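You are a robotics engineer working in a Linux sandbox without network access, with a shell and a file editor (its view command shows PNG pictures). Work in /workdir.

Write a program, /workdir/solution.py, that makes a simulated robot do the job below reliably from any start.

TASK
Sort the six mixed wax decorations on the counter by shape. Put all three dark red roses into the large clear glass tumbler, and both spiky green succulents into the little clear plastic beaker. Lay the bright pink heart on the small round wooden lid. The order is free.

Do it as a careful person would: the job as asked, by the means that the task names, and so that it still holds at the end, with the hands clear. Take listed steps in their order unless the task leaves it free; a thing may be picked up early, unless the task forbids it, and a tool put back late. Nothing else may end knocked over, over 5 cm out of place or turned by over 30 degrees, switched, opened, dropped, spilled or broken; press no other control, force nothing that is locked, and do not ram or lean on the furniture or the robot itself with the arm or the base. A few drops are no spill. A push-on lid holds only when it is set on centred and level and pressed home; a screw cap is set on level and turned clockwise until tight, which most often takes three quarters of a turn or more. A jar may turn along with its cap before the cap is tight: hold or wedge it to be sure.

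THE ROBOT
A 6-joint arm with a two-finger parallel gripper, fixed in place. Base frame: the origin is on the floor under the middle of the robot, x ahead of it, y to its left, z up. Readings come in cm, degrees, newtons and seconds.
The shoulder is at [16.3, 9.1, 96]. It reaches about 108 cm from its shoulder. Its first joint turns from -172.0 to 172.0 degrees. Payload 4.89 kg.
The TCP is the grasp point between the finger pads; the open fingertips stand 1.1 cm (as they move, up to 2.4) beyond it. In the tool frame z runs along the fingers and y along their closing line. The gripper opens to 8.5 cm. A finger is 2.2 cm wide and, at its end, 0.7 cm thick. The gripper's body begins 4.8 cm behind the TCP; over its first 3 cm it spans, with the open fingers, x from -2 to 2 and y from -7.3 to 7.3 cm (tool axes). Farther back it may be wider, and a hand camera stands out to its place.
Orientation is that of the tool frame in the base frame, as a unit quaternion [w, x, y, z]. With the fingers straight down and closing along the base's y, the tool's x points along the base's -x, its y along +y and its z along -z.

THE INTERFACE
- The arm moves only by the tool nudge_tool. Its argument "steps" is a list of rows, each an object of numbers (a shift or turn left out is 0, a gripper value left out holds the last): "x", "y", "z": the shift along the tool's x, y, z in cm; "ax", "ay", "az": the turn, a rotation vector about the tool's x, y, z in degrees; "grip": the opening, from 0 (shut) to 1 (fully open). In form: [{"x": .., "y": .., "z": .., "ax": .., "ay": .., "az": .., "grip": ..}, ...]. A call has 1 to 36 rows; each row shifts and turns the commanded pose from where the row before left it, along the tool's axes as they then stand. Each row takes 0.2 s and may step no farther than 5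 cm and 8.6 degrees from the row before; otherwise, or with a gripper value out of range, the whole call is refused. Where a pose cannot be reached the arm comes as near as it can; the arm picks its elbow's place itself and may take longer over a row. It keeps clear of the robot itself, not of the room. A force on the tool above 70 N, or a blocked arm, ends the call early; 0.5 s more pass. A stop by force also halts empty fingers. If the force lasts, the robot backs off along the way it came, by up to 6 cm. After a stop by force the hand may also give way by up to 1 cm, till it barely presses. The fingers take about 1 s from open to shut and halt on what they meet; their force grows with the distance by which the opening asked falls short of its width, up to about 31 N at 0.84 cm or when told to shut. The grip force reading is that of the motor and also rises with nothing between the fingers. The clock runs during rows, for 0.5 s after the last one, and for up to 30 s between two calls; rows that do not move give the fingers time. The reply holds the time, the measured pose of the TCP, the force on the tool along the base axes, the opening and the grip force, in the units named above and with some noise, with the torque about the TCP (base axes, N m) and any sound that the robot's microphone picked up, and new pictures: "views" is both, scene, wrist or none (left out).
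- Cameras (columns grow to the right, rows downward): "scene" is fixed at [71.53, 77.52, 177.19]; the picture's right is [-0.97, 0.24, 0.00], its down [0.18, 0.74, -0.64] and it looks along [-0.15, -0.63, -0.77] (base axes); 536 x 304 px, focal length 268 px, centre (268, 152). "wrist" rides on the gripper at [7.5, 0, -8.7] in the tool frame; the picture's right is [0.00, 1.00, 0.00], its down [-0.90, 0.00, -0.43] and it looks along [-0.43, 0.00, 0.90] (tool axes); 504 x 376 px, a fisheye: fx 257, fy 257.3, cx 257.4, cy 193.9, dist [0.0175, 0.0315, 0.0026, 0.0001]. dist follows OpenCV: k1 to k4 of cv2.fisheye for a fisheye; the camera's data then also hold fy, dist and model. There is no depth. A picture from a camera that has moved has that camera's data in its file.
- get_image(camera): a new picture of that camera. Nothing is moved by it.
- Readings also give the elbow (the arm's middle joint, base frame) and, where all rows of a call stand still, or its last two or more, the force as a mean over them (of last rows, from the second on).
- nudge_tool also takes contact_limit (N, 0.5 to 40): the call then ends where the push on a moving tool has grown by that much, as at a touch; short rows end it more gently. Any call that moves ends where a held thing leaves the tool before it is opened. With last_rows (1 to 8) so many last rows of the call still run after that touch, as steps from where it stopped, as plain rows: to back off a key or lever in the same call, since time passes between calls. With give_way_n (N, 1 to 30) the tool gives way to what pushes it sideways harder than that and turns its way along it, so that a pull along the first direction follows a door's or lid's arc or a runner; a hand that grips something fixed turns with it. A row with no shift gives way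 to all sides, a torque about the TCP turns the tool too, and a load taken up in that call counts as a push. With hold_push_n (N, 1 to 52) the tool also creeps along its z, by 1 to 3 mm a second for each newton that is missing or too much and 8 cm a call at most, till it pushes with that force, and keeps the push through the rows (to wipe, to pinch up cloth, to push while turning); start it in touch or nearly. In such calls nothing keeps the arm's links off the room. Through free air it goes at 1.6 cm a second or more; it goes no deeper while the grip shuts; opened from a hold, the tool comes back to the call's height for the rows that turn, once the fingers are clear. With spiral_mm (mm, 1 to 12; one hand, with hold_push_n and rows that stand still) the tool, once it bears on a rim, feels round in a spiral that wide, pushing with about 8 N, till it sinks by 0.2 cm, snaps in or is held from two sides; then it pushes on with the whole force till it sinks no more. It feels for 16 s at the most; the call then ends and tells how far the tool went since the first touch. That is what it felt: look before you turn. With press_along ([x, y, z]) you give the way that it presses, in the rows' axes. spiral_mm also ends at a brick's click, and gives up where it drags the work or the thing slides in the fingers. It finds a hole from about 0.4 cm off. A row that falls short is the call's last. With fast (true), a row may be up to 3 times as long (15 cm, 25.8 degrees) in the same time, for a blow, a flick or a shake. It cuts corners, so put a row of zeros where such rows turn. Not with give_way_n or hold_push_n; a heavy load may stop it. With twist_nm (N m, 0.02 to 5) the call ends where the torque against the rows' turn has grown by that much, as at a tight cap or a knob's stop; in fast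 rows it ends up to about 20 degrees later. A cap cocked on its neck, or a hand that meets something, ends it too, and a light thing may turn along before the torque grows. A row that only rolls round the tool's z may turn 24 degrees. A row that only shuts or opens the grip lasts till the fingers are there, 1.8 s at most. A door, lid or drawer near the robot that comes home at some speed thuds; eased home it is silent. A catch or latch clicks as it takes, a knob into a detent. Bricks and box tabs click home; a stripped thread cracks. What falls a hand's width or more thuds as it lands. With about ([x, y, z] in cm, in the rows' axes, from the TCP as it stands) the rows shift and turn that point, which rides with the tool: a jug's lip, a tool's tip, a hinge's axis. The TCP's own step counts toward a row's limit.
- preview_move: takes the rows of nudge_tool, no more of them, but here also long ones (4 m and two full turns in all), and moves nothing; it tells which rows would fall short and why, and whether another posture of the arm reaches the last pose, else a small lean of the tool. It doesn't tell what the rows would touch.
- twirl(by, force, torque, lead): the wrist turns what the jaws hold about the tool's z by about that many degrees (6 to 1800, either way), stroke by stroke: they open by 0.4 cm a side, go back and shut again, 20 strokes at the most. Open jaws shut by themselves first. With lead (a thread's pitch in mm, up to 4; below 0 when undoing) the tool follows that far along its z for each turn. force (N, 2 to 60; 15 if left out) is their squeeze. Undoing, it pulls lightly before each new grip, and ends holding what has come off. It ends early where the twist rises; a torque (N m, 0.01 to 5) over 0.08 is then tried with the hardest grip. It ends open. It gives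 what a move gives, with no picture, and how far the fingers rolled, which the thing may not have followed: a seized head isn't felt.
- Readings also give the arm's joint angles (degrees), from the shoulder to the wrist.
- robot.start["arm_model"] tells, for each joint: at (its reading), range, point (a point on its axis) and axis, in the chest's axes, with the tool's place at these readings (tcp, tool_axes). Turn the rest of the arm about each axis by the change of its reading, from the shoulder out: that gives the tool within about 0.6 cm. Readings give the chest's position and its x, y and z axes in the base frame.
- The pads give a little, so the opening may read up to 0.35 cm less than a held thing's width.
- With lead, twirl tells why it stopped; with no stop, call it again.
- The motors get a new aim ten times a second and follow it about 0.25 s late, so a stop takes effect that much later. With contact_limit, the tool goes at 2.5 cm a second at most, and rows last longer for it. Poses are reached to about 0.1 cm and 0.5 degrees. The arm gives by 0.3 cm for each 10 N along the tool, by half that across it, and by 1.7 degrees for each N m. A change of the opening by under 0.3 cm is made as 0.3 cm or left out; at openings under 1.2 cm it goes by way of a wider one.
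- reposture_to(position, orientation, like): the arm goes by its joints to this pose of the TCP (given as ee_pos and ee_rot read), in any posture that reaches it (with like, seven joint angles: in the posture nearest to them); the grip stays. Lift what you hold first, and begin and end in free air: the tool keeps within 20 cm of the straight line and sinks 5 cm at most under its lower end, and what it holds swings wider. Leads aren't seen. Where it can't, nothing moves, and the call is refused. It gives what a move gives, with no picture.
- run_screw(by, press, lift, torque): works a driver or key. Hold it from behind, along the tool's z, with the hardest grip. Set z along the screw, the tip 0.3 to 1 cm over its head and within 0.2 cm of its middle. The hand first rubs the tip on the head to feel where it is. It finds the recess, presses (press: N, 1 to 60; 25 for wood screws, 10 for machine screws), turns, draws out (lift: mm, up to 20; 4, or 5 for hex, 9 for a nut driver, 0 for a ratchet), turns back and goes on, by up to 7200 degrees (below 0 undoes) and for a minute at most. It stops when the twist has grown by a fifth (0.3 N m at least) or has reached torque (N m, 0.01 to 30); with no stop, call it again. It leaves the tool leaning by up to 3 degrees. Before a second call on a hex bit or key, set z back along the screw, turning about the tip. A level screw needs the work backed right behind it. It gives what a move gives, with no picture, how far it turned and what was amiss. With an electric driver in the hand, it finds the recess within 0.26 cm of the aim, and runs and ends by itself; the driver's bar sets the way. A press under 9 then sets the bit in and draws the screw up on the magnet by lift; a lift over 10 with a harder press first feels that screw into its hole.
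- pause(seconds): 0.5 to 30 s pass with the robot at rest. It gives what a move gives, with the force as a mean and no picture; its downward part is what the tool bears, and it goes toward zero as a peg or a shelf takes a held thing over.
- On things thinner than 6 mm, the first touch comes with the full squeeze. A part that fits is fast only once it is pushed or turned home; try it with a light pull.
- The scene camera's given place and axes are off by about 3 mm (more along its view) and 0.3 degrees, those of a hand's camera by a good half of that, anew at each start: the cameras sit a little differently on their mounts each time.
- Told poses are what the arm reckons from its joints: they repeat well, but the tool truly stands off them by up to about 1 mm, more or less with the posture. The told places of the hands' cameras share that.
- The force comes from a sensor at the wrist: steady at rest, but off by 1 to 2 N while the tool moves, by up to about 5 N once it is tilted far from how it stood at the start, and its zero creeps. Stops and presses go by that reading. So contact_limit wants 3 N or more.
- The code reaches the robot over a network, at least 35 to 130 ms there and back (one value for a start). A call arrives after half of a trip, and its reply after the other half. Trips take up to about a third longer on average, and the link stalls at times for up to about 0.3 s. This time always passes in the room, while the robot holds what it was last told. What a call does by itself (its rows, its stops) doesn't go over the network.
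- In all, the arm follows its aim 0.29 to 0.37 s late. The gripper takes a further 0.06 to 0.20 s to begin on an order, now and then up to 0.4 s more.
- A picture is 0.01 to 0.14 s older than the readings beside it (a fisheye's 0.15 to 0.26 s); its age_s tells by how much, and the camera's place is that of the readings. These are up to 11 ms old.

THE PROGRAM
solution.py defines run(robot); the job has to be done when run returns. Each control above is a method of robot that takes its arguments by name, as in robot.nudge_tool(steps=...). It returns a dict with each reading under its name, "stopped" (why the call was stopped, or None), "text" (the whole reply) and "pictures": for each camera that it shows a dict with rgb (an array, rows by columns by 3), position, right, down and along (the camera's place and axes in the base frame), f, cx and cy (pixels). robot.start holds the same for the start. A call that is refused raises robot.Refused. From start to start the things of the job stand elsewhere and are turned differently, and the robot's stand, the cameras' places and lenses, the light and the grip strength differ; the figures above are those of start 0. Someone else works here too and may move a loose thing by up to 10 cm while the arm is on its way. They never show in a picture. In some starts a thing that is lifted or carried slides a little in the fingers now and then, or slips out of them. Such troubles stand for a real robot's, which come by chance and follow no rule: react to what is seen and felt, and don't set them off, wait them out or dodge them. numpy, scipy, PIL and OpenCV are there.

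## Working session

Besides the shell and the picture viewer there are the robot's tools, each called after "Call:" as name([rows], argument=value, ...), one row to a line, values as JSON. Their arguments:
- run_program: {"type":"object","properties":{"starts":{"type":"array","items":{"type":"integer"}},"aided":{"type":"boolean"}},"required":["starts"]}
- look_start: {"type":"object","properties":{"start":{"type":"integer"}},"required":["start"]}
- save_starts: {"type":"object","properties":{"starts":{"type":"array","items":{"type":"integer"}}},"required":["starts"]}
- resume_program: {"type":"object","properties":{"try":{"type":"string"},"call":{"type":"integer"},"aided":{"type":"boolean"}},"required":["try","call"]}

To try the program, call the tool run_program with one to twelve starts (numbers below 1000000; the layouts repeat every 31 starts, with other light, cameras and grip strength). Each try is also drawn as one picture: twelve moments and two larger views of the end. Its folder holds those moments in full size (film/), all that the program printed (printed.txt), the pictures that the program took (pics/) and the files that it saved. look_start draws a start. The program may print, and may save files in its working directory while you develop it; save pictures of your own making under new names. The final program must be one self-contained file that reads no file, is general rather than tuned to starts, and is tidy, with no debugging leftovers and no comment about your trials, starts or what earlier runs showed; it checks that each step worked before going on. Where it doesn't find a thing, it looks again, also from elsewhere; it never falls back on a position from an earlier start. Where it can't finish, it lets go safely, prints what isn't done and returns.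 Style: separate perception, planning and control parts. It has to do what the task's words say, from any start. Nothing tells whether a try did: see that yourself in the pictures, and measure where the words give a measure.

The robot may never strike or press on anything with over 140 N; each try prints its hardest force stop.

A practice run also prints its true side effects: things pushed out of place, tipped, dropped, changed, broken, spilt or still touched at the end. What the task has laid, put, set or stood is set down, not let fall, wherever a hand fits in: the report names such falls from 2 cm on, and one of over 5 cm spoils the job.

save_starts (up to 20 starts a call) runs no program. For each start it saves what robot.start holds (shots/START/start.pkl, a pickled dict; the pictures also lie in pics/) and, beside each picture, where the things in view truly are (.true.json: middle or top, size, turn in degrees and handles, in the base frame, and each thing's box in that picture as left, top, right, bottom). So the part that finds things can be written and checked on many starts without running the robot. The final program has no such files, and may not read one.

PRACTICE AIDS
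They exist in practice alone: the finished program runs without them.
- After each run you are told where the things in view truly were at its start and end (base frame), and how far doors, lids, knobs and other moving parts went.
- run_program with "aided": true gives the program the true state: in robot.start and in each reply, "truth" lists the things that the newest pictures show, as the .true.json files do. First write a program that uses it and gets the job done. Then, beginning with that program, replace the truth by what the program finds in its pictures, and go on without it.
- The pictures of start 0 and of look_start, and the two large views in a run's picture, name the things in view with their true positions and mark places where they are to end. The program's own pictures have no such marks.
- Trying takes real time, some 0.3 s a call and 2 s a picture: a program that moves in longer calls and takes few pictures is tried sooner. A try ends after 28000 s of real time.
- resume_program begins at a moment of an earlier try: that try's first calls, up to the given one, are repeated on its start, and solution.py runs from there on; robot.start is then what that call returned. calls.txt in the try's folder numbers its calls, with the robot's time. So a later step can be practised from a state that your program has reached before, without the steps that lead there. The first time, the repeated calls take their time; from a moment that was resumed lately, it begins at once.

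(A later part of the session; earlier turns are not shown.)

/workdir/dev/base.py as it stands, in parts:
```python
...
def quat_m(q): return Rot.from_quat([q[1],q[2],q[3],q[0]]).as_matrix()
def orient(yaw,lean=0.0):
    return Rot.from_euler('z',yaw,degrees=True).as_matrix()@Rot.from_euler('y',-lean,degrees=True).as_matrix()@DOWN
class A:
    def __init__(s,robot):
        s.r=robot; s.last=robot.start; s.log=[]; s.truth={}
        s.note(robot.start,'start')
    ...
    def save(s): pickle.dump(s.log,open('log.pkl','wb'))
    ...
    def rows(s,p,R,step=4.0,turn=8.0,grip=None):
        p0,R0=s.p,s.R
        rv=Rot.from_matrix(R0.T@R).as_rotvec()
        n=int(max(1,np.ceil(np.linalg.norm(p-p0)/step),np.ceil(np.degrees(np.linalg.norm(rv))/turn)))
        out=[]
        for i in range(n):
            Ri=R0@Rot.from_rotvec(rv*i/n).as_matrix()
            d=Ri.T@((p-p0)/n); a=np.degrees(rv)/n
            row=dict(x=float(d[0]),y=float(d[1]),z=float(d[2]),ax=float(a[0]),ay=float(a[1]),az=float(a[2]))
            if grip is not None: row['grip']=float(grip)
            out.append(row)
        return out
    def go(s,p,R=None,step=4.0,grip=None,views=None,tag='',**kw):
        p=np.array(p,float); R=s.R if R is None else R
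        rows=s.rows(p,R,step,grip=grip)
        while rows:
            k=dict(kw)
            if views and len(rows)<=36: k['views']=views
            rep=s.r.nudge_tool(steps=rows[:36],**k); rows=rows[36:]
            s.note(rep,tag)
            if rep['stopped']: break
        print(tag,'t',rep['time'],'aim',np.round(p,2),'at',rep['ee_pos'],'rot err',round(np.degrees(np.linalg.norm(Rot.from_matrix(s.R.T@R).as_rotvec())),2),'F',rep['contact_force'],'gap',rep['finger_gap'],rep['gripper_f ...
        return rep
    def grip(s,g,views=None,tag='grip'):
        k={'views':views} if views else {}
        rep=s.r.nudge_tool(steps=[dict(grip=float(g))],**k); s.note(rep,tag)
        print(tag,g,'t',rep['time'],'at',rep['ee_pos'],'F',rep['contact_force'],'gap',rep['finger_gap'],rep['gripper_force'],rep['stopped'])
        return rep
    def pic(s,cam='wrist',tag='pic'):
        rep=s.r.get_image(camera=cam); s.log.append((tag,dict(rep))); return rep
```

Call:
run_program(starts=[0], aided=true)

```text
start 0: the program ran to its end; ended at 23 s after 15 calls; force stops 0; side effects: none; picture: runs/003_start0/film.png
truly, at the start (base frame, cm): wax rose middle [51.7, 25.8, 93.0], turned -1.0 degrees; candle glass middle [60.0, 5.8, 95.6], turned 169.0 degrees; wax rose middle [52.8, 18.8, 93.0], turned -98.0 degrees; wax rose middle [58.1, 30.6, 92.9], turned 126.0 degrees; wax succulent middle [57.3, 24.7, 93.2], turned -97.0 degrees; plastic beaker middle [83.1, 8.9, 94.2], turned -72.0 degrees; wax succulent middle [58.0, 18.9, 93.1], turned 140.0 degrees; wax heart middle [51.5, 31.0, 92.7], turned 162.0 degrees; wooden candle lid middle [77.9, 47.6, 91.7], turned 13.0 degrees
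truly, at the end (base frame, cm): wax rose middle [51.7, 25.8, 93.0], turned -1.0 degrees; candle glass middle [60.0, 5.8, 95.6], turned 169.0 degrees; plastic beaker middle [83.1, 8.9, 94.2], turned -72.0 degrees; wooden candle lid middle [77.9, 47.6, 91.7], turned 13.0 degrees; soy wax slab middle [71.3, 70.6, 96.4], turned -93.0 degrees; candle wick middle [90.2, 25.2, 97.3], turned -10.0 degrees; candle wick middle [88.7, 23.4, 97.3], turned 30.0 degrees; soy wax slab middle [71.3, 70.6, 92.8], turned -82.0 degrees; candle wick middle [91.9, 23.6, 97.3], turned -50.0 degrees; candle wick middle [90.3, 22.0, 97.3], turned -90.0 degrees; number two cork trivet middle [56.0, 25.0, 91.5], turned -90.0 degrees; wick tin middle [90.3, 23.6, 94.0], turned -90.0 degrees; vanilla candle middle [99.3, 48.6, 145.6], turned -84.0 degrees; lemon candle middle [99.3, 36.6, 145.6], turned -99.0 degrees
': 'wooden candle lid', 'centre': [77.9, 47.6, 91.7], 'size': [8.4, 8.4, 1.5], 'yaw': 13.0, 'tilt': 0, 'foot_top_z': [91.0, 92.5]}]
over t 3.0 aim [ 58.  20. 118.] at [57.98, 20.06, 118.05] rot err 0.11 F [0.1, -0.5, -0.1] gap 8.52 0.0 None
time: 3.0
ee_pos: [57.98, 20.06, 118.05]
ee_rot: [-0.001, 0.0, 1.0, 0.0]
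contact_force: [0.1, -0.5, -0.1]
moment: [0.05, -0.01, 0.03]
finger_gap: 8.52
gripper_force: 0.0
joint angles: [7.2, 6.9, 0.0, 77.1, 84.0, 90.0, 7.2]
elbow: [10.99, 1.31, 138.2]
joints allow a turn about the tool's z of: [160.0, -180.0]
chest position: [-0.0, 0.02, 96.01]
chest axes: [[1.0, 0.0001, 0.0], [-0.0001, 1.0, 0.0], [0.0, 0.0, 1.0]]
dict_keys(['stopped', 'text', 'time', 'ee_pos', 'ee_rot', 'contact_force', 'moment', 'finger_gap', 'gripper_force', 'joint angles', 'elbow', "joints allow a turn about the tool's z of", 'chest position', 'chest axes', 'truth', 'pictures'])
taken dict_keys(['stopped', 'text', 'taken', 'truth', 'pictures'])
would fall short: row 3 (row 3: joint 3 at its end (1 is at the shoulder); short by 2.4 cm and 0.0 degrees; no clear posture reaches the last pose from here; it does with the tool turned by [21.0, -21.0, 0.0] degrees about the base axes)
succ t 4.7 aim [ 57.3  24.7 104. ] at [57.32, 24.65, 103.98] rot err 0.16 F [-0.3, 0.0, -0.2] gap 8.52 0.2 None
succ t 5.9 aim [57.3 24.7 98. ] at [57.4, 24.73, 97.97] rot err 0.0 F [0.4, -0.2, 0.3] gap 8.52 0.1 None
succ t 6.8 aim [61.3 24.7 98. ] at [61.29, 24.7, 98.05] rot err 0.11 F [0.0, -0.2, -0.5] gap 8.52 0.0 None
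 t 8.3 aim [ 57.3  24.7 110. ] at [57.19, 24.58, 110.01] rot err 0.47 F [0.0, -0.2, -0.6] gap 8.52 0.0 None
glass t 10.2 aim [ 60.    5.8 112. ] at [59.95, 5.79, 111.97] rot err 0.28 F [-0.3, 0.0, -0.1] gap 8.52 0.0 None
glass t 11.3 aim [ 60.    5.8 105. ] at [60.07, 5.89, 105.0] rot err 0.28 F [-0.2, 0.0, 0.1] gap 8.52 0.1 None
beaker t 12.8 aim [ 75.1   8.9 106. ] at [75.11, 8.79, 106.01] rot err 0.57 F [0.1, -0.7, -0.7] gap 8.52 0.0 None
beaker t 14.1 aim [ 83.1   8.9 102. ] at [83.11, 8.91, 102.01] rot err 0.53 F [0.0, -0.1, -0.5] gap 8.52 0.1 None
grip 0.35 t 15.8 at [83.11, 8.9, 102.02] F [-0.1, -0.5, 0.1] gap 2.96 0.0 None
 t 17.1 aim [ 75.1   8.9 106. ] at [75.04, 8.81, 106.02] rot err 0.27 F [0.3, -0.9, -0.5] gap 2.96 0.1 None
lid t 20.6 aim [ 77.9  47.6 104. ] at [78.01, 47.6, 103.96] rot err 0.67 F [0.2, -0.6, -0.9] gap 2.96 0.0 None
shelf t 23.4 aim [ 72.9  44.6 112. ] at [72.82, 44.54, 111.91] rot err 0.34 F [-0.9, -0.6, -1.8] gap 2.96 0.0 None
```

```bash
cd /workdir; ls -R runs/003_start0 | head -80; cat runs/003_start0/calls.txt | cut -c1-200; head -c 1500 runs/003_start0/printed.txt; python3 - <<'E'
import pickle
L=pickle.load(open('/workdir/runs/003_start0/log.pkl','rb'))
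for tag,r in L:
    if tag in('pic',): print(r['taken'], r['pictures'].keys(), {k:v for k,v in r['pictures']['wrist'].items() if k!='rgb'})
    if tag=='shelf':
        for t in r['truth']: print(t)
E
```

```text
runs/003_start0:
calls.txt
film
film.png
log.pkl
pics
printed.txt
solution.py

runs/003_start0/film:
00_0s.png
01_3s.png
02_3s.png
03_8s.png
04_13s.png
05_13s.png
06_14s.png
07_14s.png
08_16s.png
09_21s.png
10_21s.png
11_23s.png

runs/003_start0/pics:
000_scene.json
000_scene.png
000_wrist.json
000_wrist.png
001_scene.json
001_scene.png
001_wrist.json
001_wrist.png
002_wrist.json
002_wrist.png
004_wrist.json
004_wrist.png
005_wrist.json
005_wrist.png
006_wrist.json
006_wrist.png
009_wrist.json
009_wrist.png
010_wrist.json
010_wrist.png
011_scene.json
011_scene.png
011_wrist.json
011_wrist.png
012_scene.json
012_scene.png
012_wrist.json
012_wrist.png
013_scene.json
013_scene.png
013_wrist.json
013_wrist.png
015_scene.json
015_scene.png
015_wrist.json
015_wrist.png
016_wrist.json
016_wrist.png
1 3.0 s nudge_tool
2 3.1 s get_image
3 3.2 s preview_move
4 4.7 s nudge_tool
5 5.9 s nudge_tool
6 6.8 s nudge_tool
7 8.3 s nudge_tool
8 10.2 s nudge_tool
9 11.3 s nudge_tool
10 12.8 s nudge_tool
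11 14.1 s nudge_tool
12 15.8 s nudge_tool
13 17.1 s nudge_tool
14 20.6 s nudge_tool
15 23.4 s nudge_tool
[{'name': 'wax rose', 'centre': [51.7, 25.8, 93.0], 'size': [3.0, 3.0, 2.1], 'yaw': -1.0, 'tilt': 0, 'foot_top_z': [92.0, 94.1]}, {'name': 'candle glass', 'centre': [60.0, 5.8, 95.6], 'size': [8.0, 7.8, 9.1], 'yaw': 169.0, 'tilt': 0, 'foot_top_z': [91.0, 100.1]}, {'name': 'wax rose', 'centre': [52.8, 18.8, 93.0], 'size': [2.4, 2.4, 2.0], 'yaw': -98.0, 'tilt': 0, 'foot_top_z': [92.0, 94.0]}, {'name': 'wax rose', 'centre': [58.1, 30.6, 92.9], 'size': [2.4, 2.4, 1.8], 'yaw': 126.0, 'tilt': 0, 'foot_top_z': [92.0, 93.8]}, {'name': 'wax succulent', 'centre': [57.3, 24.7, 93.2], 'size': [3.4, 3.4, 2.4], 'yaw': -97.0, 'tilt': 0, 'foot_top_z': [92.0, 94.4]}, {'name': 'plastic beaker', 'centre': [83.1, 8.9, 94.2], 'size': [5.4, 5.4, 6.3], 'yaw': -72.0, 'tilt': 0, 'foot_top_z': [91.0, 97.3]}, {'name': 'wax succulent', 'centre': [58.0, 18.9, 93.1], 'size': [3.3, 3.3, 2.3], 'yaw': 140.0, 'tilt': 0, 'foot_top_z': [92.0, 94.3]}, {'name': 'wax heart', 'centre': [51.5, 31.0, 92.7], 'size': [2.5, 2.5, 1.4], 'yaw': 162.0, 'tilt': 0, 'foot_top_z': [92.0, 93.4]}, {'name': 'wooden candle lid', 'centre': [77.9, 47.6, 91.7], 'size': [8.4, 8.4, 1.5], 'yaw': 13.0, 'tilt': 0, 'foot_top_z': [91.0, 92.5]}]
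over t 3.0 aim [ 58.  20. 118.] at [57.98, 20.06, 118.05] rot err 0.11 F [0.1, -0.5, -0.1] gap 8.52 0.0 None
time: 3.0
ee_pos: [57.98, 20.06, 118.05]
ee_rot: [-0.001, 0.0, 1.0, 0.0]
contact_force: [0.1, -0.5, -0.1]
moment: [0.05, -0.01, 0.03]
finger_gap: 8.52
gripper_force: 0.0
joint angles: [7.2, 6.9 dict_keys(['wrist']) {'position': array([ 50.53,  20.12, 126.83]), 'right': array([-1.e-03,  1.e+00, -8.e-04]), 'down': array([0.9029, 0.0013, 0.4298]), 'along': array([ 4.298e-01, -2.000e-04, -9.029e-01]), 'f': 257.0, 'cx': 257.4, 'cy': 193.9, 'fy': 257.3, 'dist': array([0.0175, 0.0315, 0.0026, 0.0001]), 'model': 'fisheye', 'age_s': 0.226}
{'name': 'wax rose', 'centre': [51.7, 25.8, 93.0], 'size': [3.0, 3.0, 2.1], 'yaw': -1.0, 'tilt': 0, 'foot_top_z': [92.0, 94.1]}
{'name': 'plastic beaker', 'centre': [83.1, 8.9, 94.2], 'size': [5.4, 5.4, 6.3], 'yaw': -72.0, 'tilt': 0, 'foot_top_z': [91.0, 97.3]}
{'name': 'wooden candle lid', 'centre': [77.9, 47.6, 91.7], 'size': [8.4, 8.4, 1.5], 'yaw': 13.0, 'tilt': 0, 'foot_top_z': [91.0, 92.5]}
{'name': 'soy wax slab', 'centre': [71.3, 70.6, 96.4], 'size': [24.0, 13.0, 3.6], 'yaw': -93.0, 'tilt': 0, 'foot_top_z': [94.6, 98.2]}
{'name': 'candle wick', 'centre': [90.2, 25.2, 97.3], 'size': [1.4, 1.4, 11.8], 'yaw': -10.0, 'tilt': 0, 'foot_top_z': [91.4, 103.2]}
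{'name': 'candle wick', 'centre': [88.7, 23.4, 97.3], 'size': [1.4, 1.4, 11.8], 'yaw': 30.0, 'tilt': 0, 'foot_top_z': [91.4, 103.2]}
{'name': 'soy wax slab', 'centre': [71.3, 70.6, 92.8], 'size': [24.0, 13.0, 3.6], 'yaw': -82.0, 'tilt': 0, 'foot_top_z': [91.0, 94.6]}
{'name': 'candle wick', 'centre': [91.9, 23.6, 97.3], 'size': [1.4, 1.4, 11.8], 'yaw': -50.0, 'tilt': 0, 'foot_top_z': [91.4, 103.2]}
{'name': 'candle wick', 'centre': [90.3, 22.0, 97.3], 'size': [1.4, 1.4, 11.8], 'yaw': -90.0, 'tilt': 0, 'foot_top_z': [91.4, 103.2]}
{'name': 'number two cork trivet', 'centre': [56.0, 25.0, 91.5], 'size': [19.0, 19.0, 1.0], 'yaw': -90.0, 'tilt': 0, 'foot_top_z': [91.0, 92.0]}
{'name': 'wick tin', 'centre': [90.3, 23.6, 94.0], 'size': [7.8, 7.6, 6.0], 'yaw': -90.0, 'tilt': 0, 'foot_top_z': [91.0, 97.0]}
{'name': 'vanilla candle', 'centre': [99.3, 48.6, 145.6], 'size': [8.0, 8.0, 9.1], 'yaw': -84.0, 'tilt': 0, 'foot_top_z': [141.0, 150.1]}
{'name': 'lemon candle', 'centre': [99.3, 36.6, 145.6], 'size': [8.0, 8.0, 9.1], 'yaw': -99.0, 'tilt': 0, 'foot_top_z': [141.0, 150.1]}
```

View /workdir/runs/003_start0/film.png

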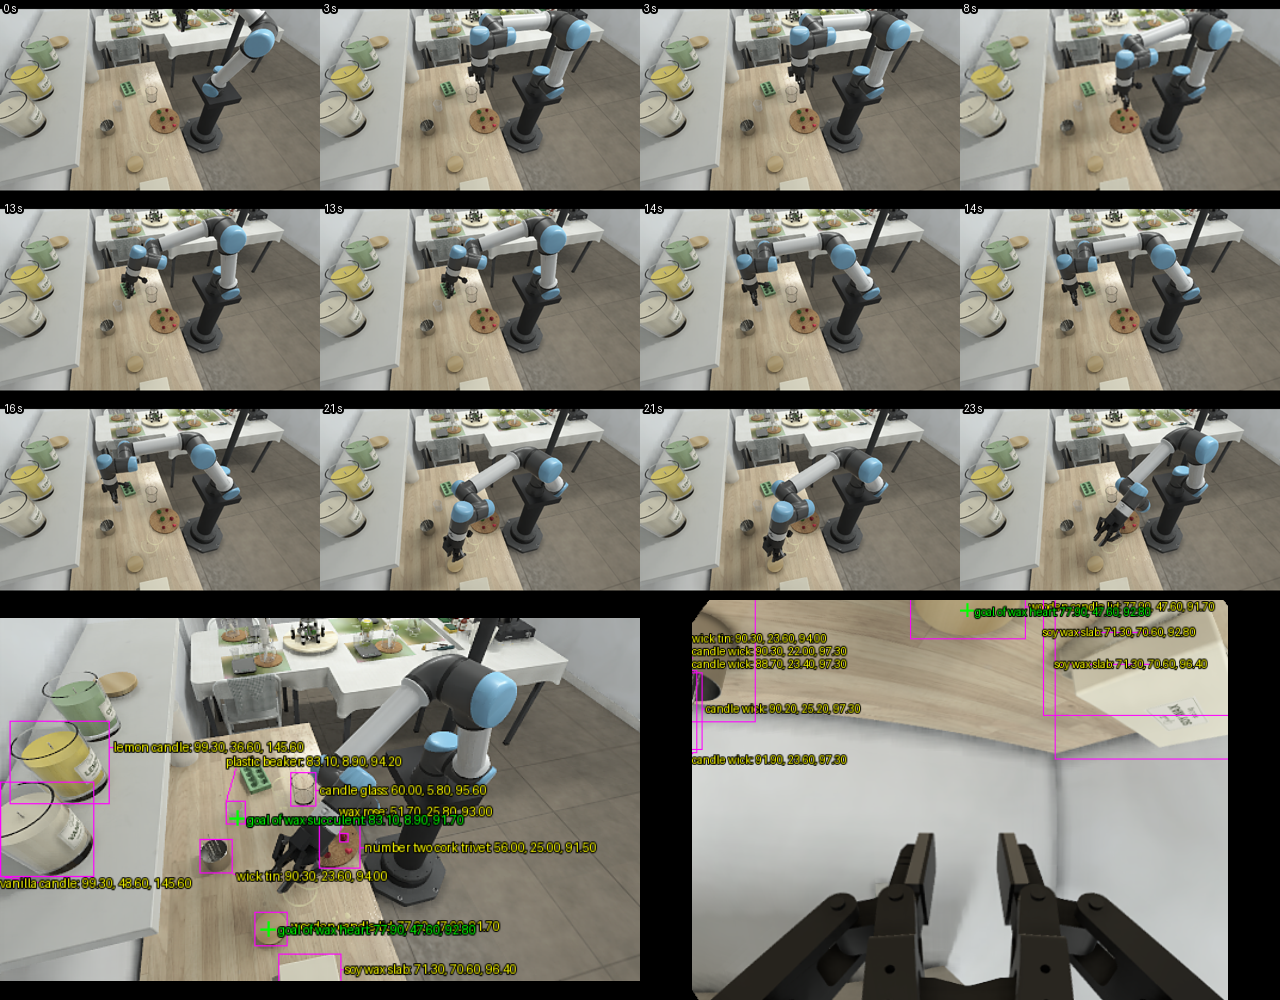

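```bash
cd /workdir; cat > dev/mont.py <<'E'
import sys, cv2, numpy as np
def montage(ims,cols,out):
    h=max(i.shape[0] for i in ims); w=max(i.shape[1] for i in ims)
    ims=[cv2.copyMakeBorder(i,0,h-i.shape[0],0,w-i.shape[1],cv2.BORDER_CONSTANT) for i in ims]
    while len(ims)%cols: ims.append(np.zeros_like(ims[0]))
    cv2.imwrite(out,np.vstack([np.hstack(ims[j:j+cols]) for j in range(0,len(ims),cols)]))
if __name__=='__main__':
    ims=[]
    for f in sys.argv[3:]:
        im=cv2.imread(f); cv2.putText(im,f.split('/')[-1][:-4],(5,15),0,0.5,(0,0,255),1); ims.append(im)
    montage(ims,int(sys.argv[2]),sys.argv[1])
E
P=runs/003_start0/pics; python3 dev/mont.py /tmp/a.png 3 $P/001_wrist.png $P/004_wrist.png $P/005_wrist.png $P/009_wrist.png $P/010_wrist.png $P/011_wrist.png $P/012_wrist.png $P/013_wrist.png $P/015_wrist.png
```

```text
(no output)
```

View /tmp/a.png

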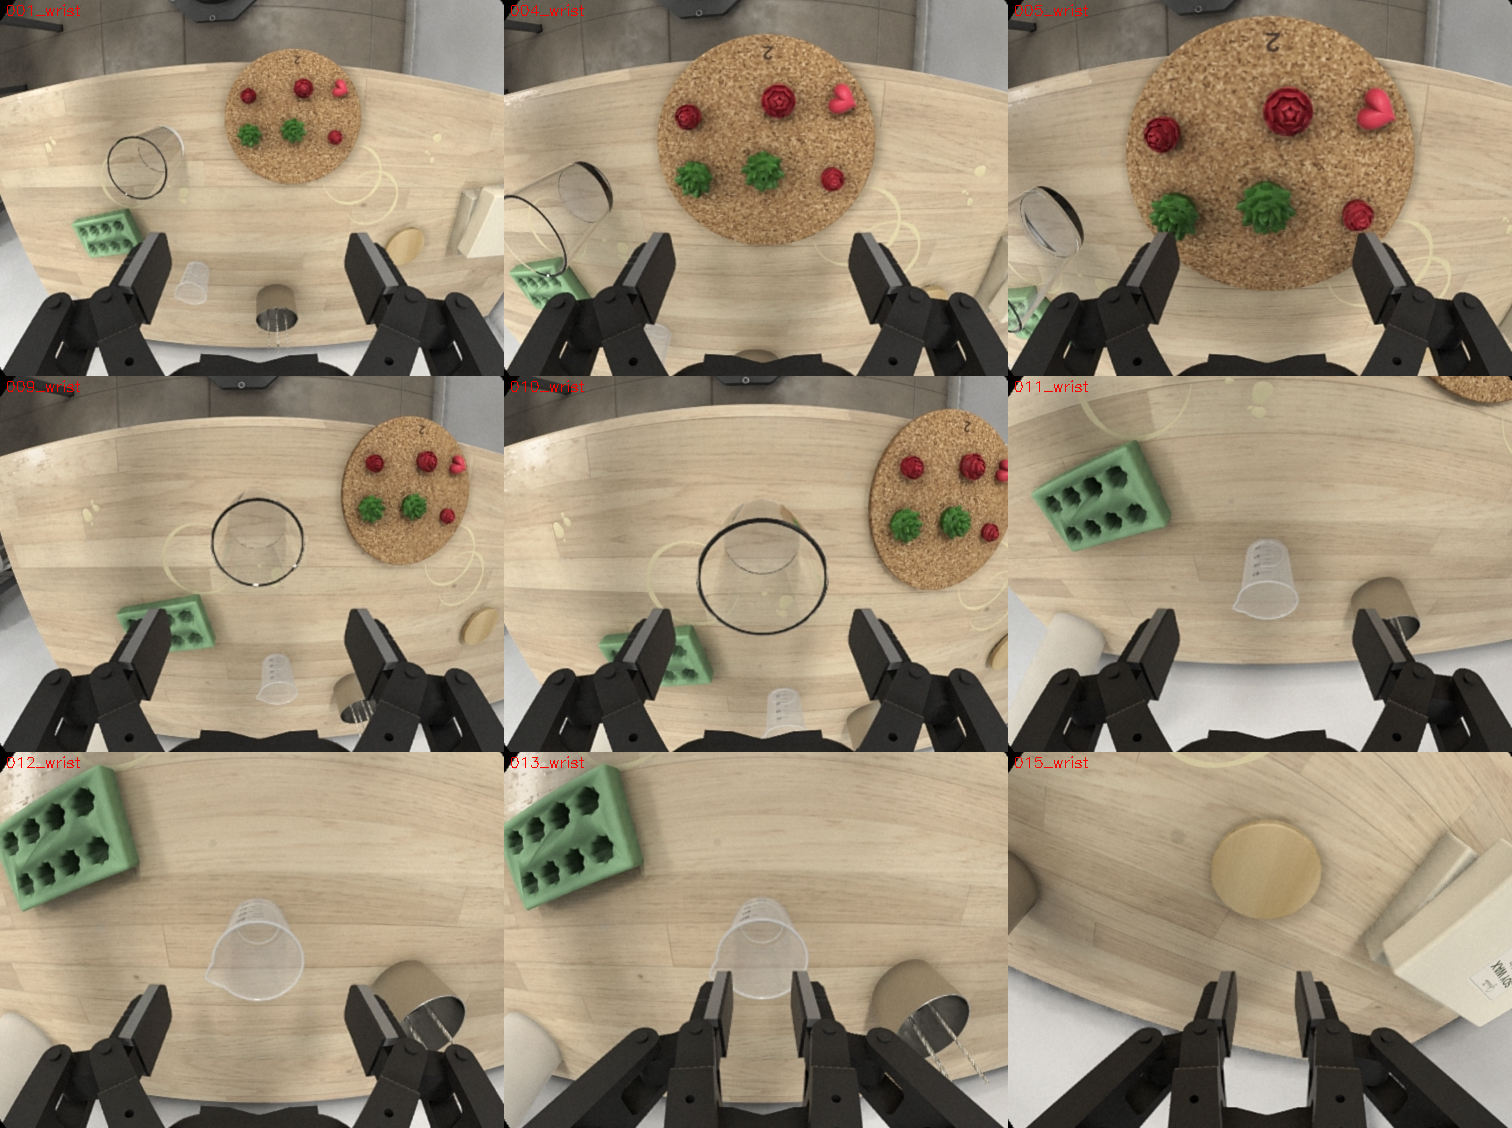

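```bash
cd /workdir; cat > dev/cam.py <<'E'
import numpy as np, cv2, json
def project(pic,P):
    d=np.asarray(P,float)-pic['position']
    x,y,z=d@pic['right'],d@pic['down'],d@pic['along']
    if pic.get('model')=='fisheye':
        r=np.hypot(x,y); th=np.arctan2(r,z); k=pic['dist']; t2=th*th
        td=th*(1+t2*(k[0]+t2*(k[1]+t2*(k[2]+t2*k[3])))); s=td/np.maximum(r,1e-9)
        return np.stack([pic['cx']+pic['f']*x*s,pic['cy']+pic['fy']*y*s],-1)
    return np.stack([pic['cx']+pic['f']*x/z,pic['cy']+pic['f']*y/z],-1)
def rect(pic,c,z,half,res,off=0.0):
    n=int(round(half/res)); g=np.arange(-n,n+1)*res
    X,Y=np.meshgrid(c[0]+g,c[1]+g,indexing='ij')
    uv=project(pic,np.stack([X,Y,np.full_like(X,z)],-1)).astype(np.float32)-off
    return cv2.remap(pic['rgb'],uv[...,0],uv[...,1],cv2.INTER_CUBIC)
def load(path):
    d=json.load(open(path[:-4]+'.json')); d={k:(np.array(v) if isinstance(v,list) else v) for k,v in d.items()}
    d['rgb']=cv2.imread(path)[:,:,::-1].copy(); return d
E
cat > /tmp/t.py <<'E'
import sys; sys.path.insert(0,'/workdir/dev')
from cam import *; from mont import montage
P='/workdir/runs/003_start0/pics/'
ims=[]
def add(n,c,z,rs,half=5):
    res=half/250
    im=rect(load(P+n+'_wrist.png'),c,z,half,res,0.5)[:,:,::-1].copy()
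    for r in rs:
        for a in np.arange(0,6.28,0.15): cv2.circle(im,(int(250+r/res*np.cos(a)),int(250+r/res*np.sin(a))),1,(0,0,255),-1)
    ims.append(im)
add('012',(83.1,8.9),97.3,[2.5,2.7]); add('011',(83.1,8.9),97.3,[2.5]); add('012',(83.1,8.9),91.0,[2.0])
add('010',(60,5.8),100.1,[3.7,4]); add('005',(57.3,24.7),93.0,[1.7],2.5);add('006',(57.3,24.7),93.0,[1.7],2.5)
add('005',(51.7,25.8),93.2,[1.5],2.5);add('005',(51.5,31),92.7,[1.25],2.5);add('005',(58.1,30.6),93,[1.2],2.5)
montage(ims,3,'/tmp/a.png')
E
python3 /tmp/t.py
cat dev/base.py > solution.py; cat >> solution.py <<'E'
def run(robot):
    a=A(robot)
    T=robot.start['truth']
    def get(n): return [np.array(t['centre']) for t in T if t['name']==n]
    try:
        a.go([58,20,112],orient(0),tag='over')
        g=get('candle glass')[0]
        a.go([g[0],g[1],106],orient(0),tag='glass')
        for w in (2.0,2.4,3.0,3.4):
            a.grip(w/8.5)
            a.go([g[0],g[1],101],orient(0),tag='glass')
            a.go([g[0],g[1],95],orient(0),step=0.25,contact_limit=3,tag='probe %.1f'%w,views='wrist')
            a.go([g[0],g[1],104],orient(0),tag='up')
        a.go([g[0],g[1],108],orient(0),tag='up')
        s=get('wax succulent')[0]
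        a.grip(5/8.5)
        a.go([s[0],s[1],108],orient(0),tag='succ')
        for tip in (1.9,1.5,1.1,0.7,0.3):
            a.go([s[0],s[1],92+tip+2.35],orient(0),step=2,tag='tip %.1f'%tip)
            a.grip(0,views='wrist')
            a.grip(5/8.5)
        a.go([s[0],s[1],108],orient(0),tag='succ')
    finally: a.save()
E
```

```text
(no output)
```

View /tmp/a.png

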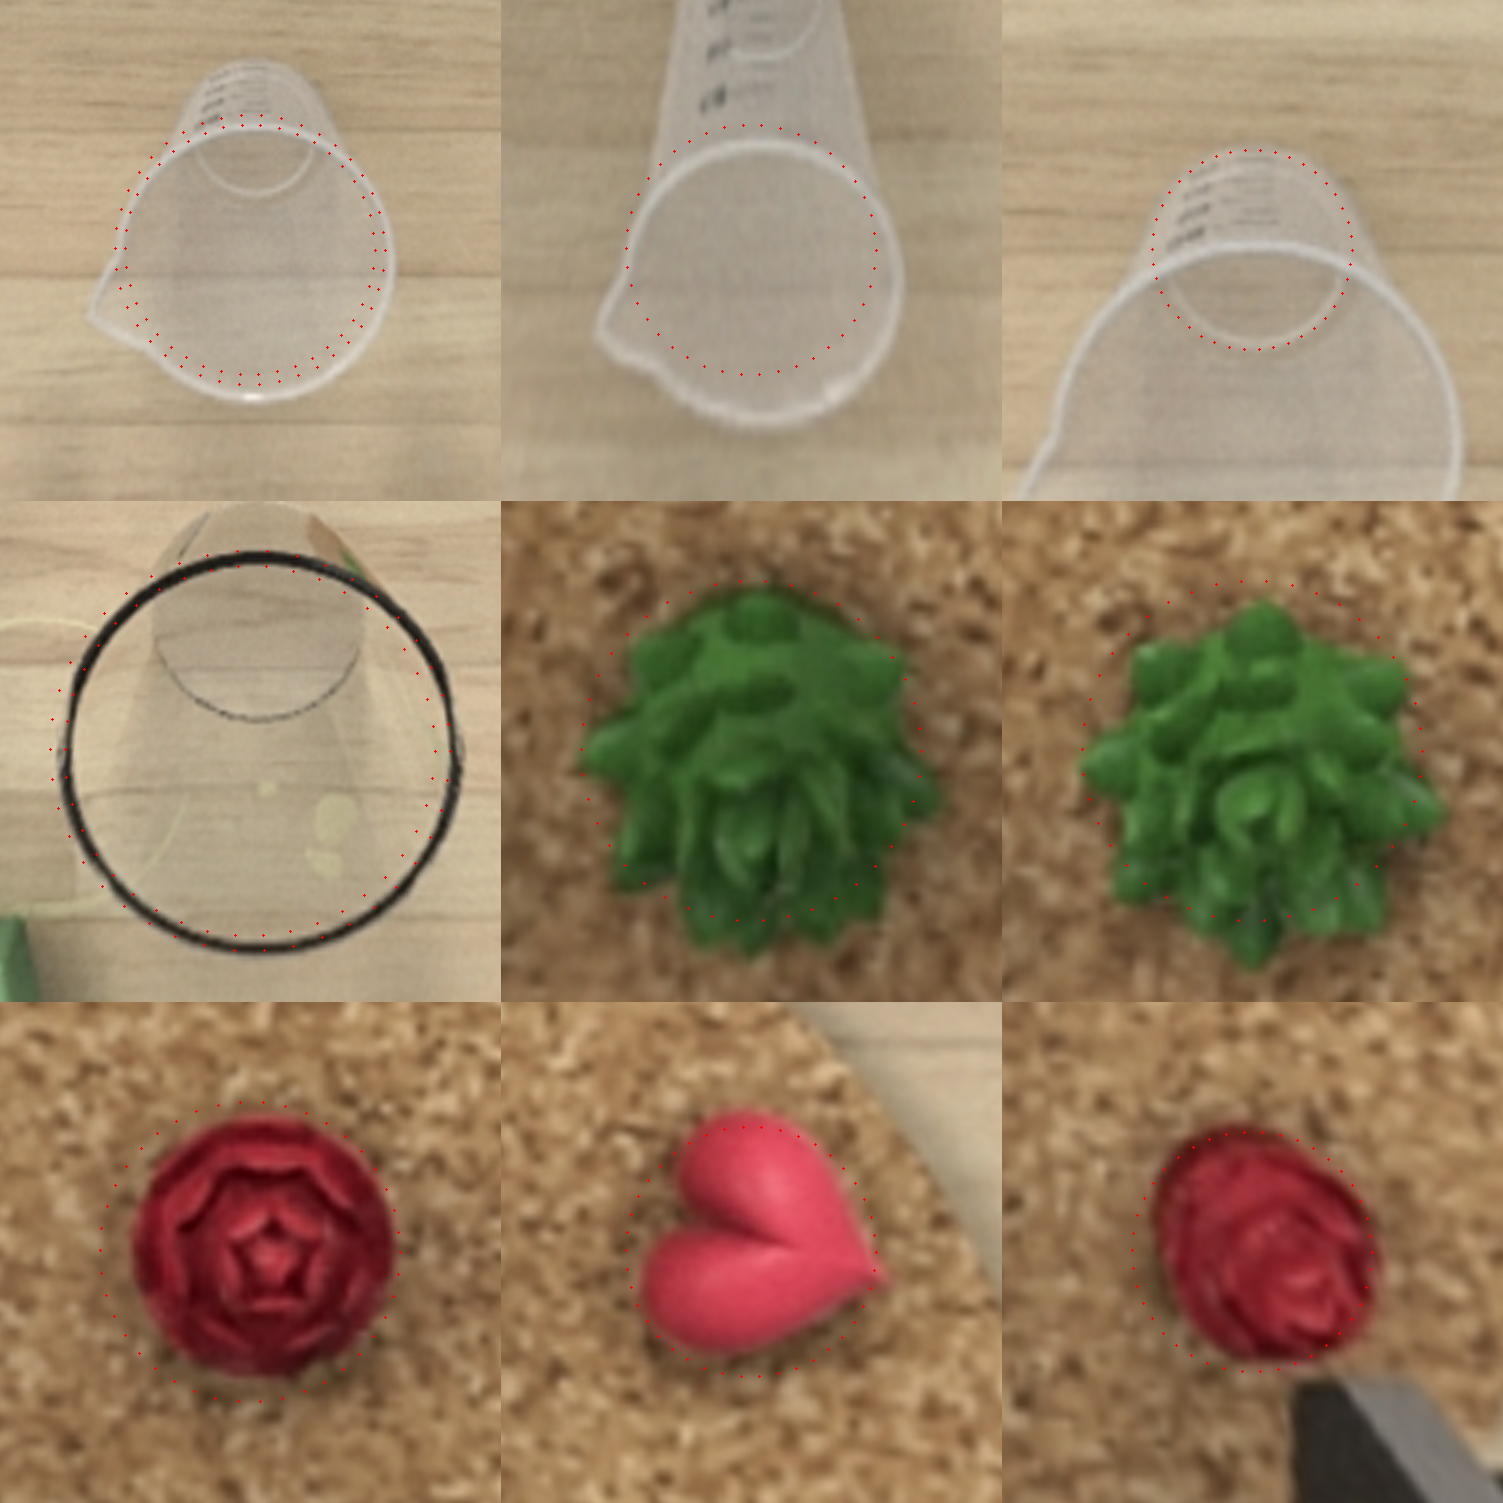

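Call:
run_program(starts=[0], aided=true)

```text
start 0: the program ran to its end; ended at 58 s after 37 calls; force stops 0; side effects: none; picture: runs/004_start0/film.png
truly, at the start (base frame, cm): wax rose middle [51.7, 25.8, 93.0], turned -1.0 degrees; candle glass middle [60.0, 5.8, 95.6], turned 169.0 degrees; wax rose middle [52.8, 18.8, 93.0], turned -98.0 degrees; wax rose middle [58.1, 30.6, 92.9], turned 126.0 degrees; wax succulent middle [57.3, 24.7, 93.2], turned -97.0 degrees; plastic beaker middle [83.1, 8.9, 94.2], turned -72.0 degrees; wax succulent middle [58.0, 18.9, 93.1], turned 140.0 degrees; wax heart middle [51.5, 31.0, 92.7], turned 162.0 degrees; wooden candle lid middle [77.9, 47.6, 91.7], turned 13.0 degrees
truly, at the end (base frame, cm): wax rose middle [51.7, 25.8, 93.0], turned -1.0 degrees; candle glass middle [60.0, 5.8, 95.6], turned 169.0 degrees; wax rose middle [52.8, 18.8, 93.0], turned -98.0 degrees; wax rose middle [58.1, 30.6, 92.9], turned 126.0 degrees; wax succulent middle [57.3, 24.7, 93.2], turned -113.0 degrees; plastic beaker middle [83.1, 8.9, 94.2], turned -72.0 degrees; wax succulent middle [58.0, 18.9, 93.1], turned 140.0 degrees; wax heart middle [51.5, 31.0, 92.7], turned 162.0 degrees; wooden candle lid middle [77.9, 47.6, 91.7], turned 13.0 degrees; number two cork trivet middle [56.0, 25.0, 91.5], turned -90.0 degrees; wick tin middle [90.3, 23.6, 94.0], turned -90.0 degrees; decoration mould middle [75.3, -7.4, 92.1], turned -78.0 degrees
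.    5.8 104. ] at [60.0, 5.83, 103.99] rot err 0.34 F [0.3, 0.4, -0.3] gap 3.04 0.1 None
grip 0.39999999999999997 t 26.2 at [60.0, 5.83, 104.02] F [0.1, 0.0, 0.0] gap 3.44 0.1 None
glass t 27.1 aim [ 60.    5.8 101. ] at [59.99, 5.84, 100.97] rot err 0.32 F [0.1, 0.4, -0.7] gap 3.44 0.1 None
probe 3.4 t 30.2 aim [60.   5.8 95. ] at [59.99, 5.82, 98.41] rot err 0.26 F [0.3, 0.0, 0.3] gap 3.44 0.0 stopped in row 13: the force on the tool changed by as much as was asked; the commanded pose now lies on the row's line, as far along as the tool got
up t 31.3 aim [ 60.    5.8 104. ] at [59.97, 5.82, 104.06] rot err 0.34 F [0.5, -0.2, -0.4] gap 3.44 0.1 None
up t 32.2 aim [ 60.    5.8 108. ] at [59.95, 5.81, 107.96] rot err 0.46 F [-0.3, 0.5, -0.6] gap 3.44 0.0 None
grip 0.5882352941176471 t 33.5 at [59.98, 5.79, 107.96] F [0.2, 0.2, -0.5] gap 5.04 0.0 None
succ t 35.3 aim [ 57.3  24.7 108. ] at [57.26, 24.72, 107.98] rot err 0.0 F [0.5, -0.2, -0.1] gap 5.04 0.0 None
tip 1.9 t 37.2 aim [57.3  24.7  96.25] at [57.36, 24.72, 96.27] rot err 0.11 F [0.2, 0.0, -0.2] gap 5.04 0.0 None
grip 0 t 38.7 at [57.36, 24.7, 96.56] F [0.2, 0.1, 6.5] gap 1.72 30.7 None
grip 0.5882352941176471 t 41.3 at [57.36, 24.7, 96.72] F [-0.1, -0.1, 0.0] gap 5.0 0.1 None
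tip 1.5 t 42.2 aim [57.3  24.7  95.85] at [57.28, 24.72, 95.43] rot err 0.0 F [0.2, -0.2, 0.2] gap 5.0 0.1 None
grip 0 t 43.7 at [57.28, 24.75, 95.64] F [-0.4, 0.2, 3.9] gap 2.72 31.4 None
grip 0.5882352941176471 t 45.4 at [57.29, 24.75, 95.67] F [0.6, -0.2, 0.1] gap 5.04 0.0 None
tip 1.1 t 46.3 aim [57.3  24.7  95.45] at [57.26, 24.63, 95.15] rot err 0.16 F [0.1, -0.1, -0.2] gap 5.04 0.1 None
grip 0 t 47.6 at [57.27, 24.63, 95.17] F [0.2, 0.1, 1.1] gap 3.16 30.6 None
grip 0.5882352941176471 t 48.9 at [57.27, 24.63, 95.17] F [-0.3, -0.2, 0.1] gap 5.04 0.1 None
tip 0.7 t 49.8 aim [57.3  24.7  95.05] at [57.28, 24.72, 95.08] rot err 0.16 F [0.1, -0.2, 0.3] gap 5.04 0.1 None
grip 0 t 51.3 at [57.28, 24.73, 95.1] F [0.2, -0.3, 0.6] gap 3.16 31.4 None
grip 0.5882352941176471 t 53.0 at [57.28, 24.73, 95.1] F [0.2, -0.2, 0.2] gap 5.04 0.1 None
tip 0.3 t 53.8 aim [57.3  24.7  94.65] at [57.41, 24.71, 94.58] rot err 0.34 F [0.1, -0.6, 0.5] gap 5.04 0.1 None
grip 0 t 55.3 at [57.41, 24.71, 94.59] F [0.2, -0.7, 0.3] gap 3.16 30.4 None
grip 0.5882352941176471 t 56.6 at [57.41, 24.7, 94.59] F [0.1, -0.5, 0.0] gap 5.0 0.0 None
succ t 58.1 aim [ 57.3  24.7 108. ] at [57.28, 24.75, 108.06] rot err 0.47 F [-0.2, -0.1, -0.2] gap 5.0 0.1 None
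```

```bash
cd /workdir; cut -c1-170 runs/004_start0/printed.txt | head -20; P=runs/004_start0/pics; ls $P | grep png | tr '\n' ' '; python3 dev/mont.py /tmp/a.png 3 $(ls $P/*wrist.png | tail -9)
```

```text
over t 3.2 aim [ 58.  20. 112.] at [58.05, 20.14, 112.04] rot err 0.11 F [0.1, -0.5, 0.1] gap 8.52 0.0 None
glass t 4.7 aim [ 60.    5.8 106. ] at [60.02, 5.66, 105.98] rot err 0.23 F [0.3, -0.2, 0.1] gap 8.52 0.0 None
grip 0.23529411764705882 t 6.4 at [60.05, 5.73, 106.01] F [0.4, 0.0, 0.1] gap 2.04 0.0 None
glass t 7.5 aim [ 60.    5.8 101. ] at [59.96, 5.82, 100.97] rot err 0.16 F [0.1, 0.0, -0.1] gap 2.04 0.0 None
probe 2.0 t 10.8 aim [60.   5.8 95. ] at [60.03, 5.79, 98.17] rot err 0.0 F [0.1, 0.3, 0.6] gap 2.04 0.1 stopped in row 14: the force on the tool changed by as much as wa
up t 11.9 aim [ 60.    5.8 104. ] at [59.87, 5.84, 104.05] rot err 0.11 F [-0.1, -0.1, -0.2] gap 2.04 0.1 None
grip 0.2823529411764706 t 13.4 at [59.98, 5.8, 104.03] F [0.2, -0.5, -0.6] gap 2.44 0.0 None
glass t 14.3 aim [ 60.    5.8 101. ] at [60.02, 5.81, 100.91] rot err 0.16 F [0.4, -0.2, 0.1] gap 2.44 0.1 None
probe 2.4 t 17.5 aim [60.   5.8 95. ] at [60.03, 5.78, 98.25] rot err 0.0 F [0.5, -0.3, -0.1] gap 2.44 0.0 stopped in row 13: the force on the tool changed by as much as 
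up t 18.6 aim [ 60.    5.8 104. ] at [59.9, 5.79, 104.07] rot err 0.16 F [0.4, -0.2, -0.2] gap 2.44 0.1 None
grip 0.35294117647058826 t 19.7 at [59.91, 5.8, 104.07] F [0.0, -0.1, -0.2] gap 3.04 0.1 None
glass t 20.6 aim [ 60.    5.8 101. ] at [60.0, 5.82, 100.9] rot err 0.11 F [-0.2, -0.3, 0.0] gap 3.04 0.1 None
probe 3.0 t 23.6 aim [60.   5.8 95. ] at [60.02, 5.8, 98.36] rot err 0.11 F [0.7, 0.2, 0.9] gap 3.04 0.1 stopped in row 12: the force on the tool changed by as much as wa
up t 24.7 aim [ 60.    5.8 104. ] at [60.0, 5.83, 103.99] rot err 0.34 F [0.3, 0.4, -0.3] gap 3.04 0.1 None
grip 0.39999999999999997 t 26.2 at [60.0, 5.83, 104.02] F [0.1, 0.0, 0.0] gap 3.44 0.1 None
glass t 27.1 aim [ 60.    5.8 101. ] at [59.99, 5.84, 100.97] rot err 0.32 F [0.1, 0.4, -0.7] gap 3.44 0.1 None
probe 3.4 t 30.2 aim [60.   5.8 95. ] at [59.99, 5.82, 98.41] rot err 0.26 F [0.3, 0.0, 0.3] gap 3.44 0.0 stopped in row 13: the force on the tool changed by as much as w
up t 31.3 aim [ 60.    5.8 104. ] at [59.97, 5.82, 104.06] rot err 0.34 F [0.5, -0.2, -0.4] gap 3.44 0.1 None
up t 32.2 aim [ 60.    5.8 108. ] at [59.95, 5.81, 107.96] rot err 0.46 F [-0.3, 0.5, -0.6] gap 3.44 0.0 None
grip 0.5882352941176471 t 33.5 at [59.98, 5.79, 107.96] F [0.2, 0.2, -0.5] gap 5.04 0.0 None
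000_scene.png 000_wrist.png 006_wrist.png 011_wrist.png 016_wrist.png 021_wrist.png 029_wrist.png 033_wrist.png 036_wrist.png 040_wrist.png 044_wrist.png 
```

View /tmp/a.png

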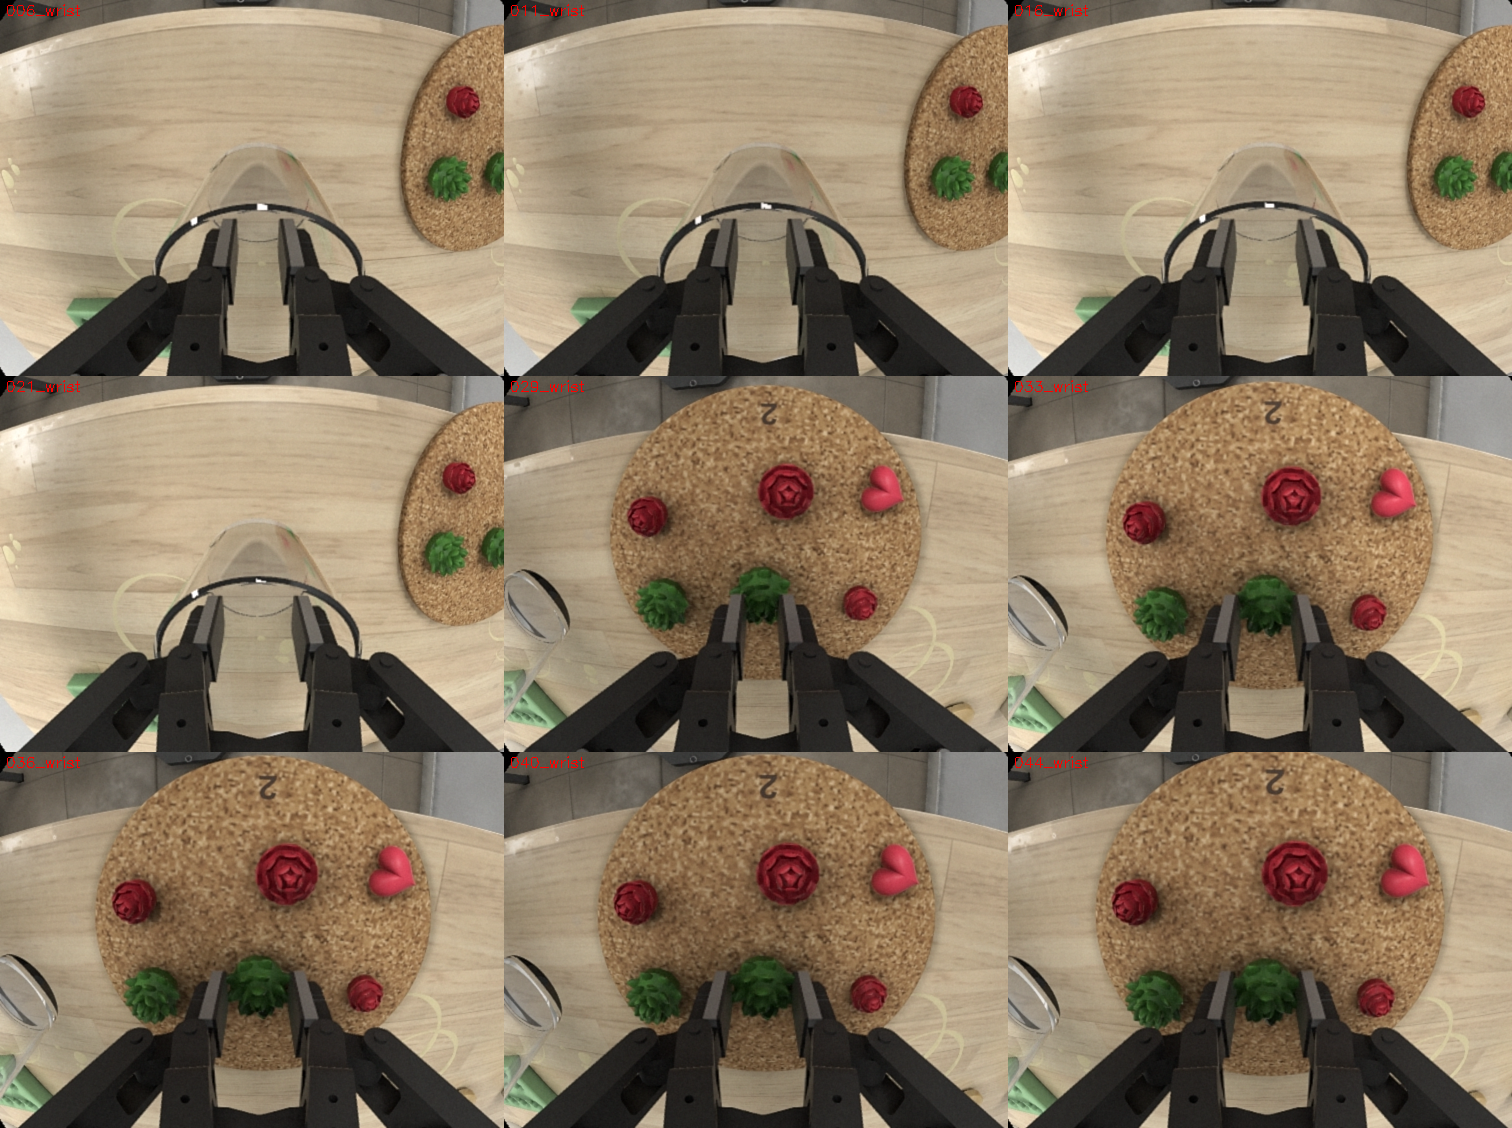

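```bash
cd /workdir; python3 - <<'E'
s=open('dev/base.py').read()
s=s.replace("s.r=robot; s.last=robot.start;","s.cp=np.array(robot.start['ee_pos'],float); s.cR=quat_m(robot.start['ee_rot']); s.r=robot; s.last=robot.start;")
s=s.replace("p0,R0=s.p,s.R","p0,R0=s.cp,s.cR")
s=s.replace("R=s.R if R is None else R","R=s.cR if R is None else R")
s=s.replace("""        print(tag,'t',rep['time'],'aim'""","""        if rep['stopped']:
            d=p-s.cp; s.cp=s.cp+d*((s.p-s.cp)@d)/(d@d)
        else: s.cp,s.cR=p,R
        print(tag,'t',rep['time'],'aim'""")
s=s.replace("rep['gripper_force'],rep['stopped'])","rep['gripper_force'],(rep['stopped'] or '')[:60])")
open('dev/base.py','w').write(s)
E
cat dev/base.py > solution.py; cat >> solution.py <<'E'
def run(robot):
    a=A(robot)
    T=robot.start['truth']
    def get(n): return [np.array(t['centre']) for t in T if t['name']==n]
    try:
        a.go([58,20,112],orient(0),tag='over')
        b=get('plastic beaker')[0]
        a.go([b[0],b[1],104],orient(0),tag='beaker')
        for w in (2.0,2.4,2.8,3.2,3.5):
            a.grip(w/8.5)
            a.go([b[0],b[1],100.2],orient(0),tag='beaker')
            a.go([b[0],b[1],94],orient(0),step=0.2,contact_limit=3,tag='probe %.1f'%w,views='wrist')
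            a.go([b[0],b[1],102],orient(0),tag='up')
        g=get('candle glass')[0]
        for s in get('wax succulent'):
            a.go([a.cp[0],a.cp[1],106],tag='up')
            a.go([s[0],s[1],106],orient(0),grip=5/8.5,tag='succ')
            a.go([s[0],s[1],92+0.7+2.35],orient(0),step=3,tag='tip')
            a.grip(0,views='wrist')
            a.go([s[0],s[1],106],tag='lift')
            a.go([b[0],b[1],106],tag='carry')
            rep=a.go([b[0],b[1],97.3+2.35+0.2],step=1,tag='down',views='wrist')
            a.grip(4/8.5,views='wrist')
        for i,s in enumerate(get('wax rose')):
            a.go([a.cp[0],a.cp[1],106],tag='up')
            a.go([s[0],s[1],106],orient(0),grip=4.5/8.5,tag='rose')
            for tip in (1.5,1.2,0.9,0.6,0.3,0.9):
                a.grip(4.5/8.5)
                a.go([s[0],s[1],92+tip+2.4],orient(0),step=3,tag='tip %.1f'%tip)
                a.grip(0)
            a.go([s[0],s[1],106],tag='lift',views='wrist')
            a.go([g[0],g[1],106],tag='carry')
            rep=a.go([g[0],g[1],98.6],step=1,tag='down',views='wrist')
            a.grip((rep['finger_gap']+0.6)/8.5,views='wrist')
        s=get('wax heart')[0]; l=get('wooden candle lid')[0]
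        a.go([a.cp[0],a.cp[1],106],tag='up')
        a.go([s[0],s[1],106],orient(-18),grip=4.5/8.5,tag='heart')
        a.go([s[0],s[1],92+0.3+2.4],step=3,tag='tip')
        a.grip(0,views='wrist')
        a.go([s[0],s[1],102],tag='lift')
        a.go([l[0],l[1],102],tag='carry')
        rep=a.go([l[0],l[1],96.2],step=1,tag='down')
        rep=a.go([l[0],l[1],94.8],step=0.1,contact_limit=3,tag='down',views='wrist')
        a.grip(4/8.5)
        a.go([l[0],l[1],106],tag='up',views='both')
        a.go([b[0]-4,b[1],106],orient(0,10),grip=1,tag='up',views='both')
        a.go([g[0]+4,g[1],108],orient(0,0),tag='up',views='both')
    finally: a.save()
E
```

```text
(no output)
```

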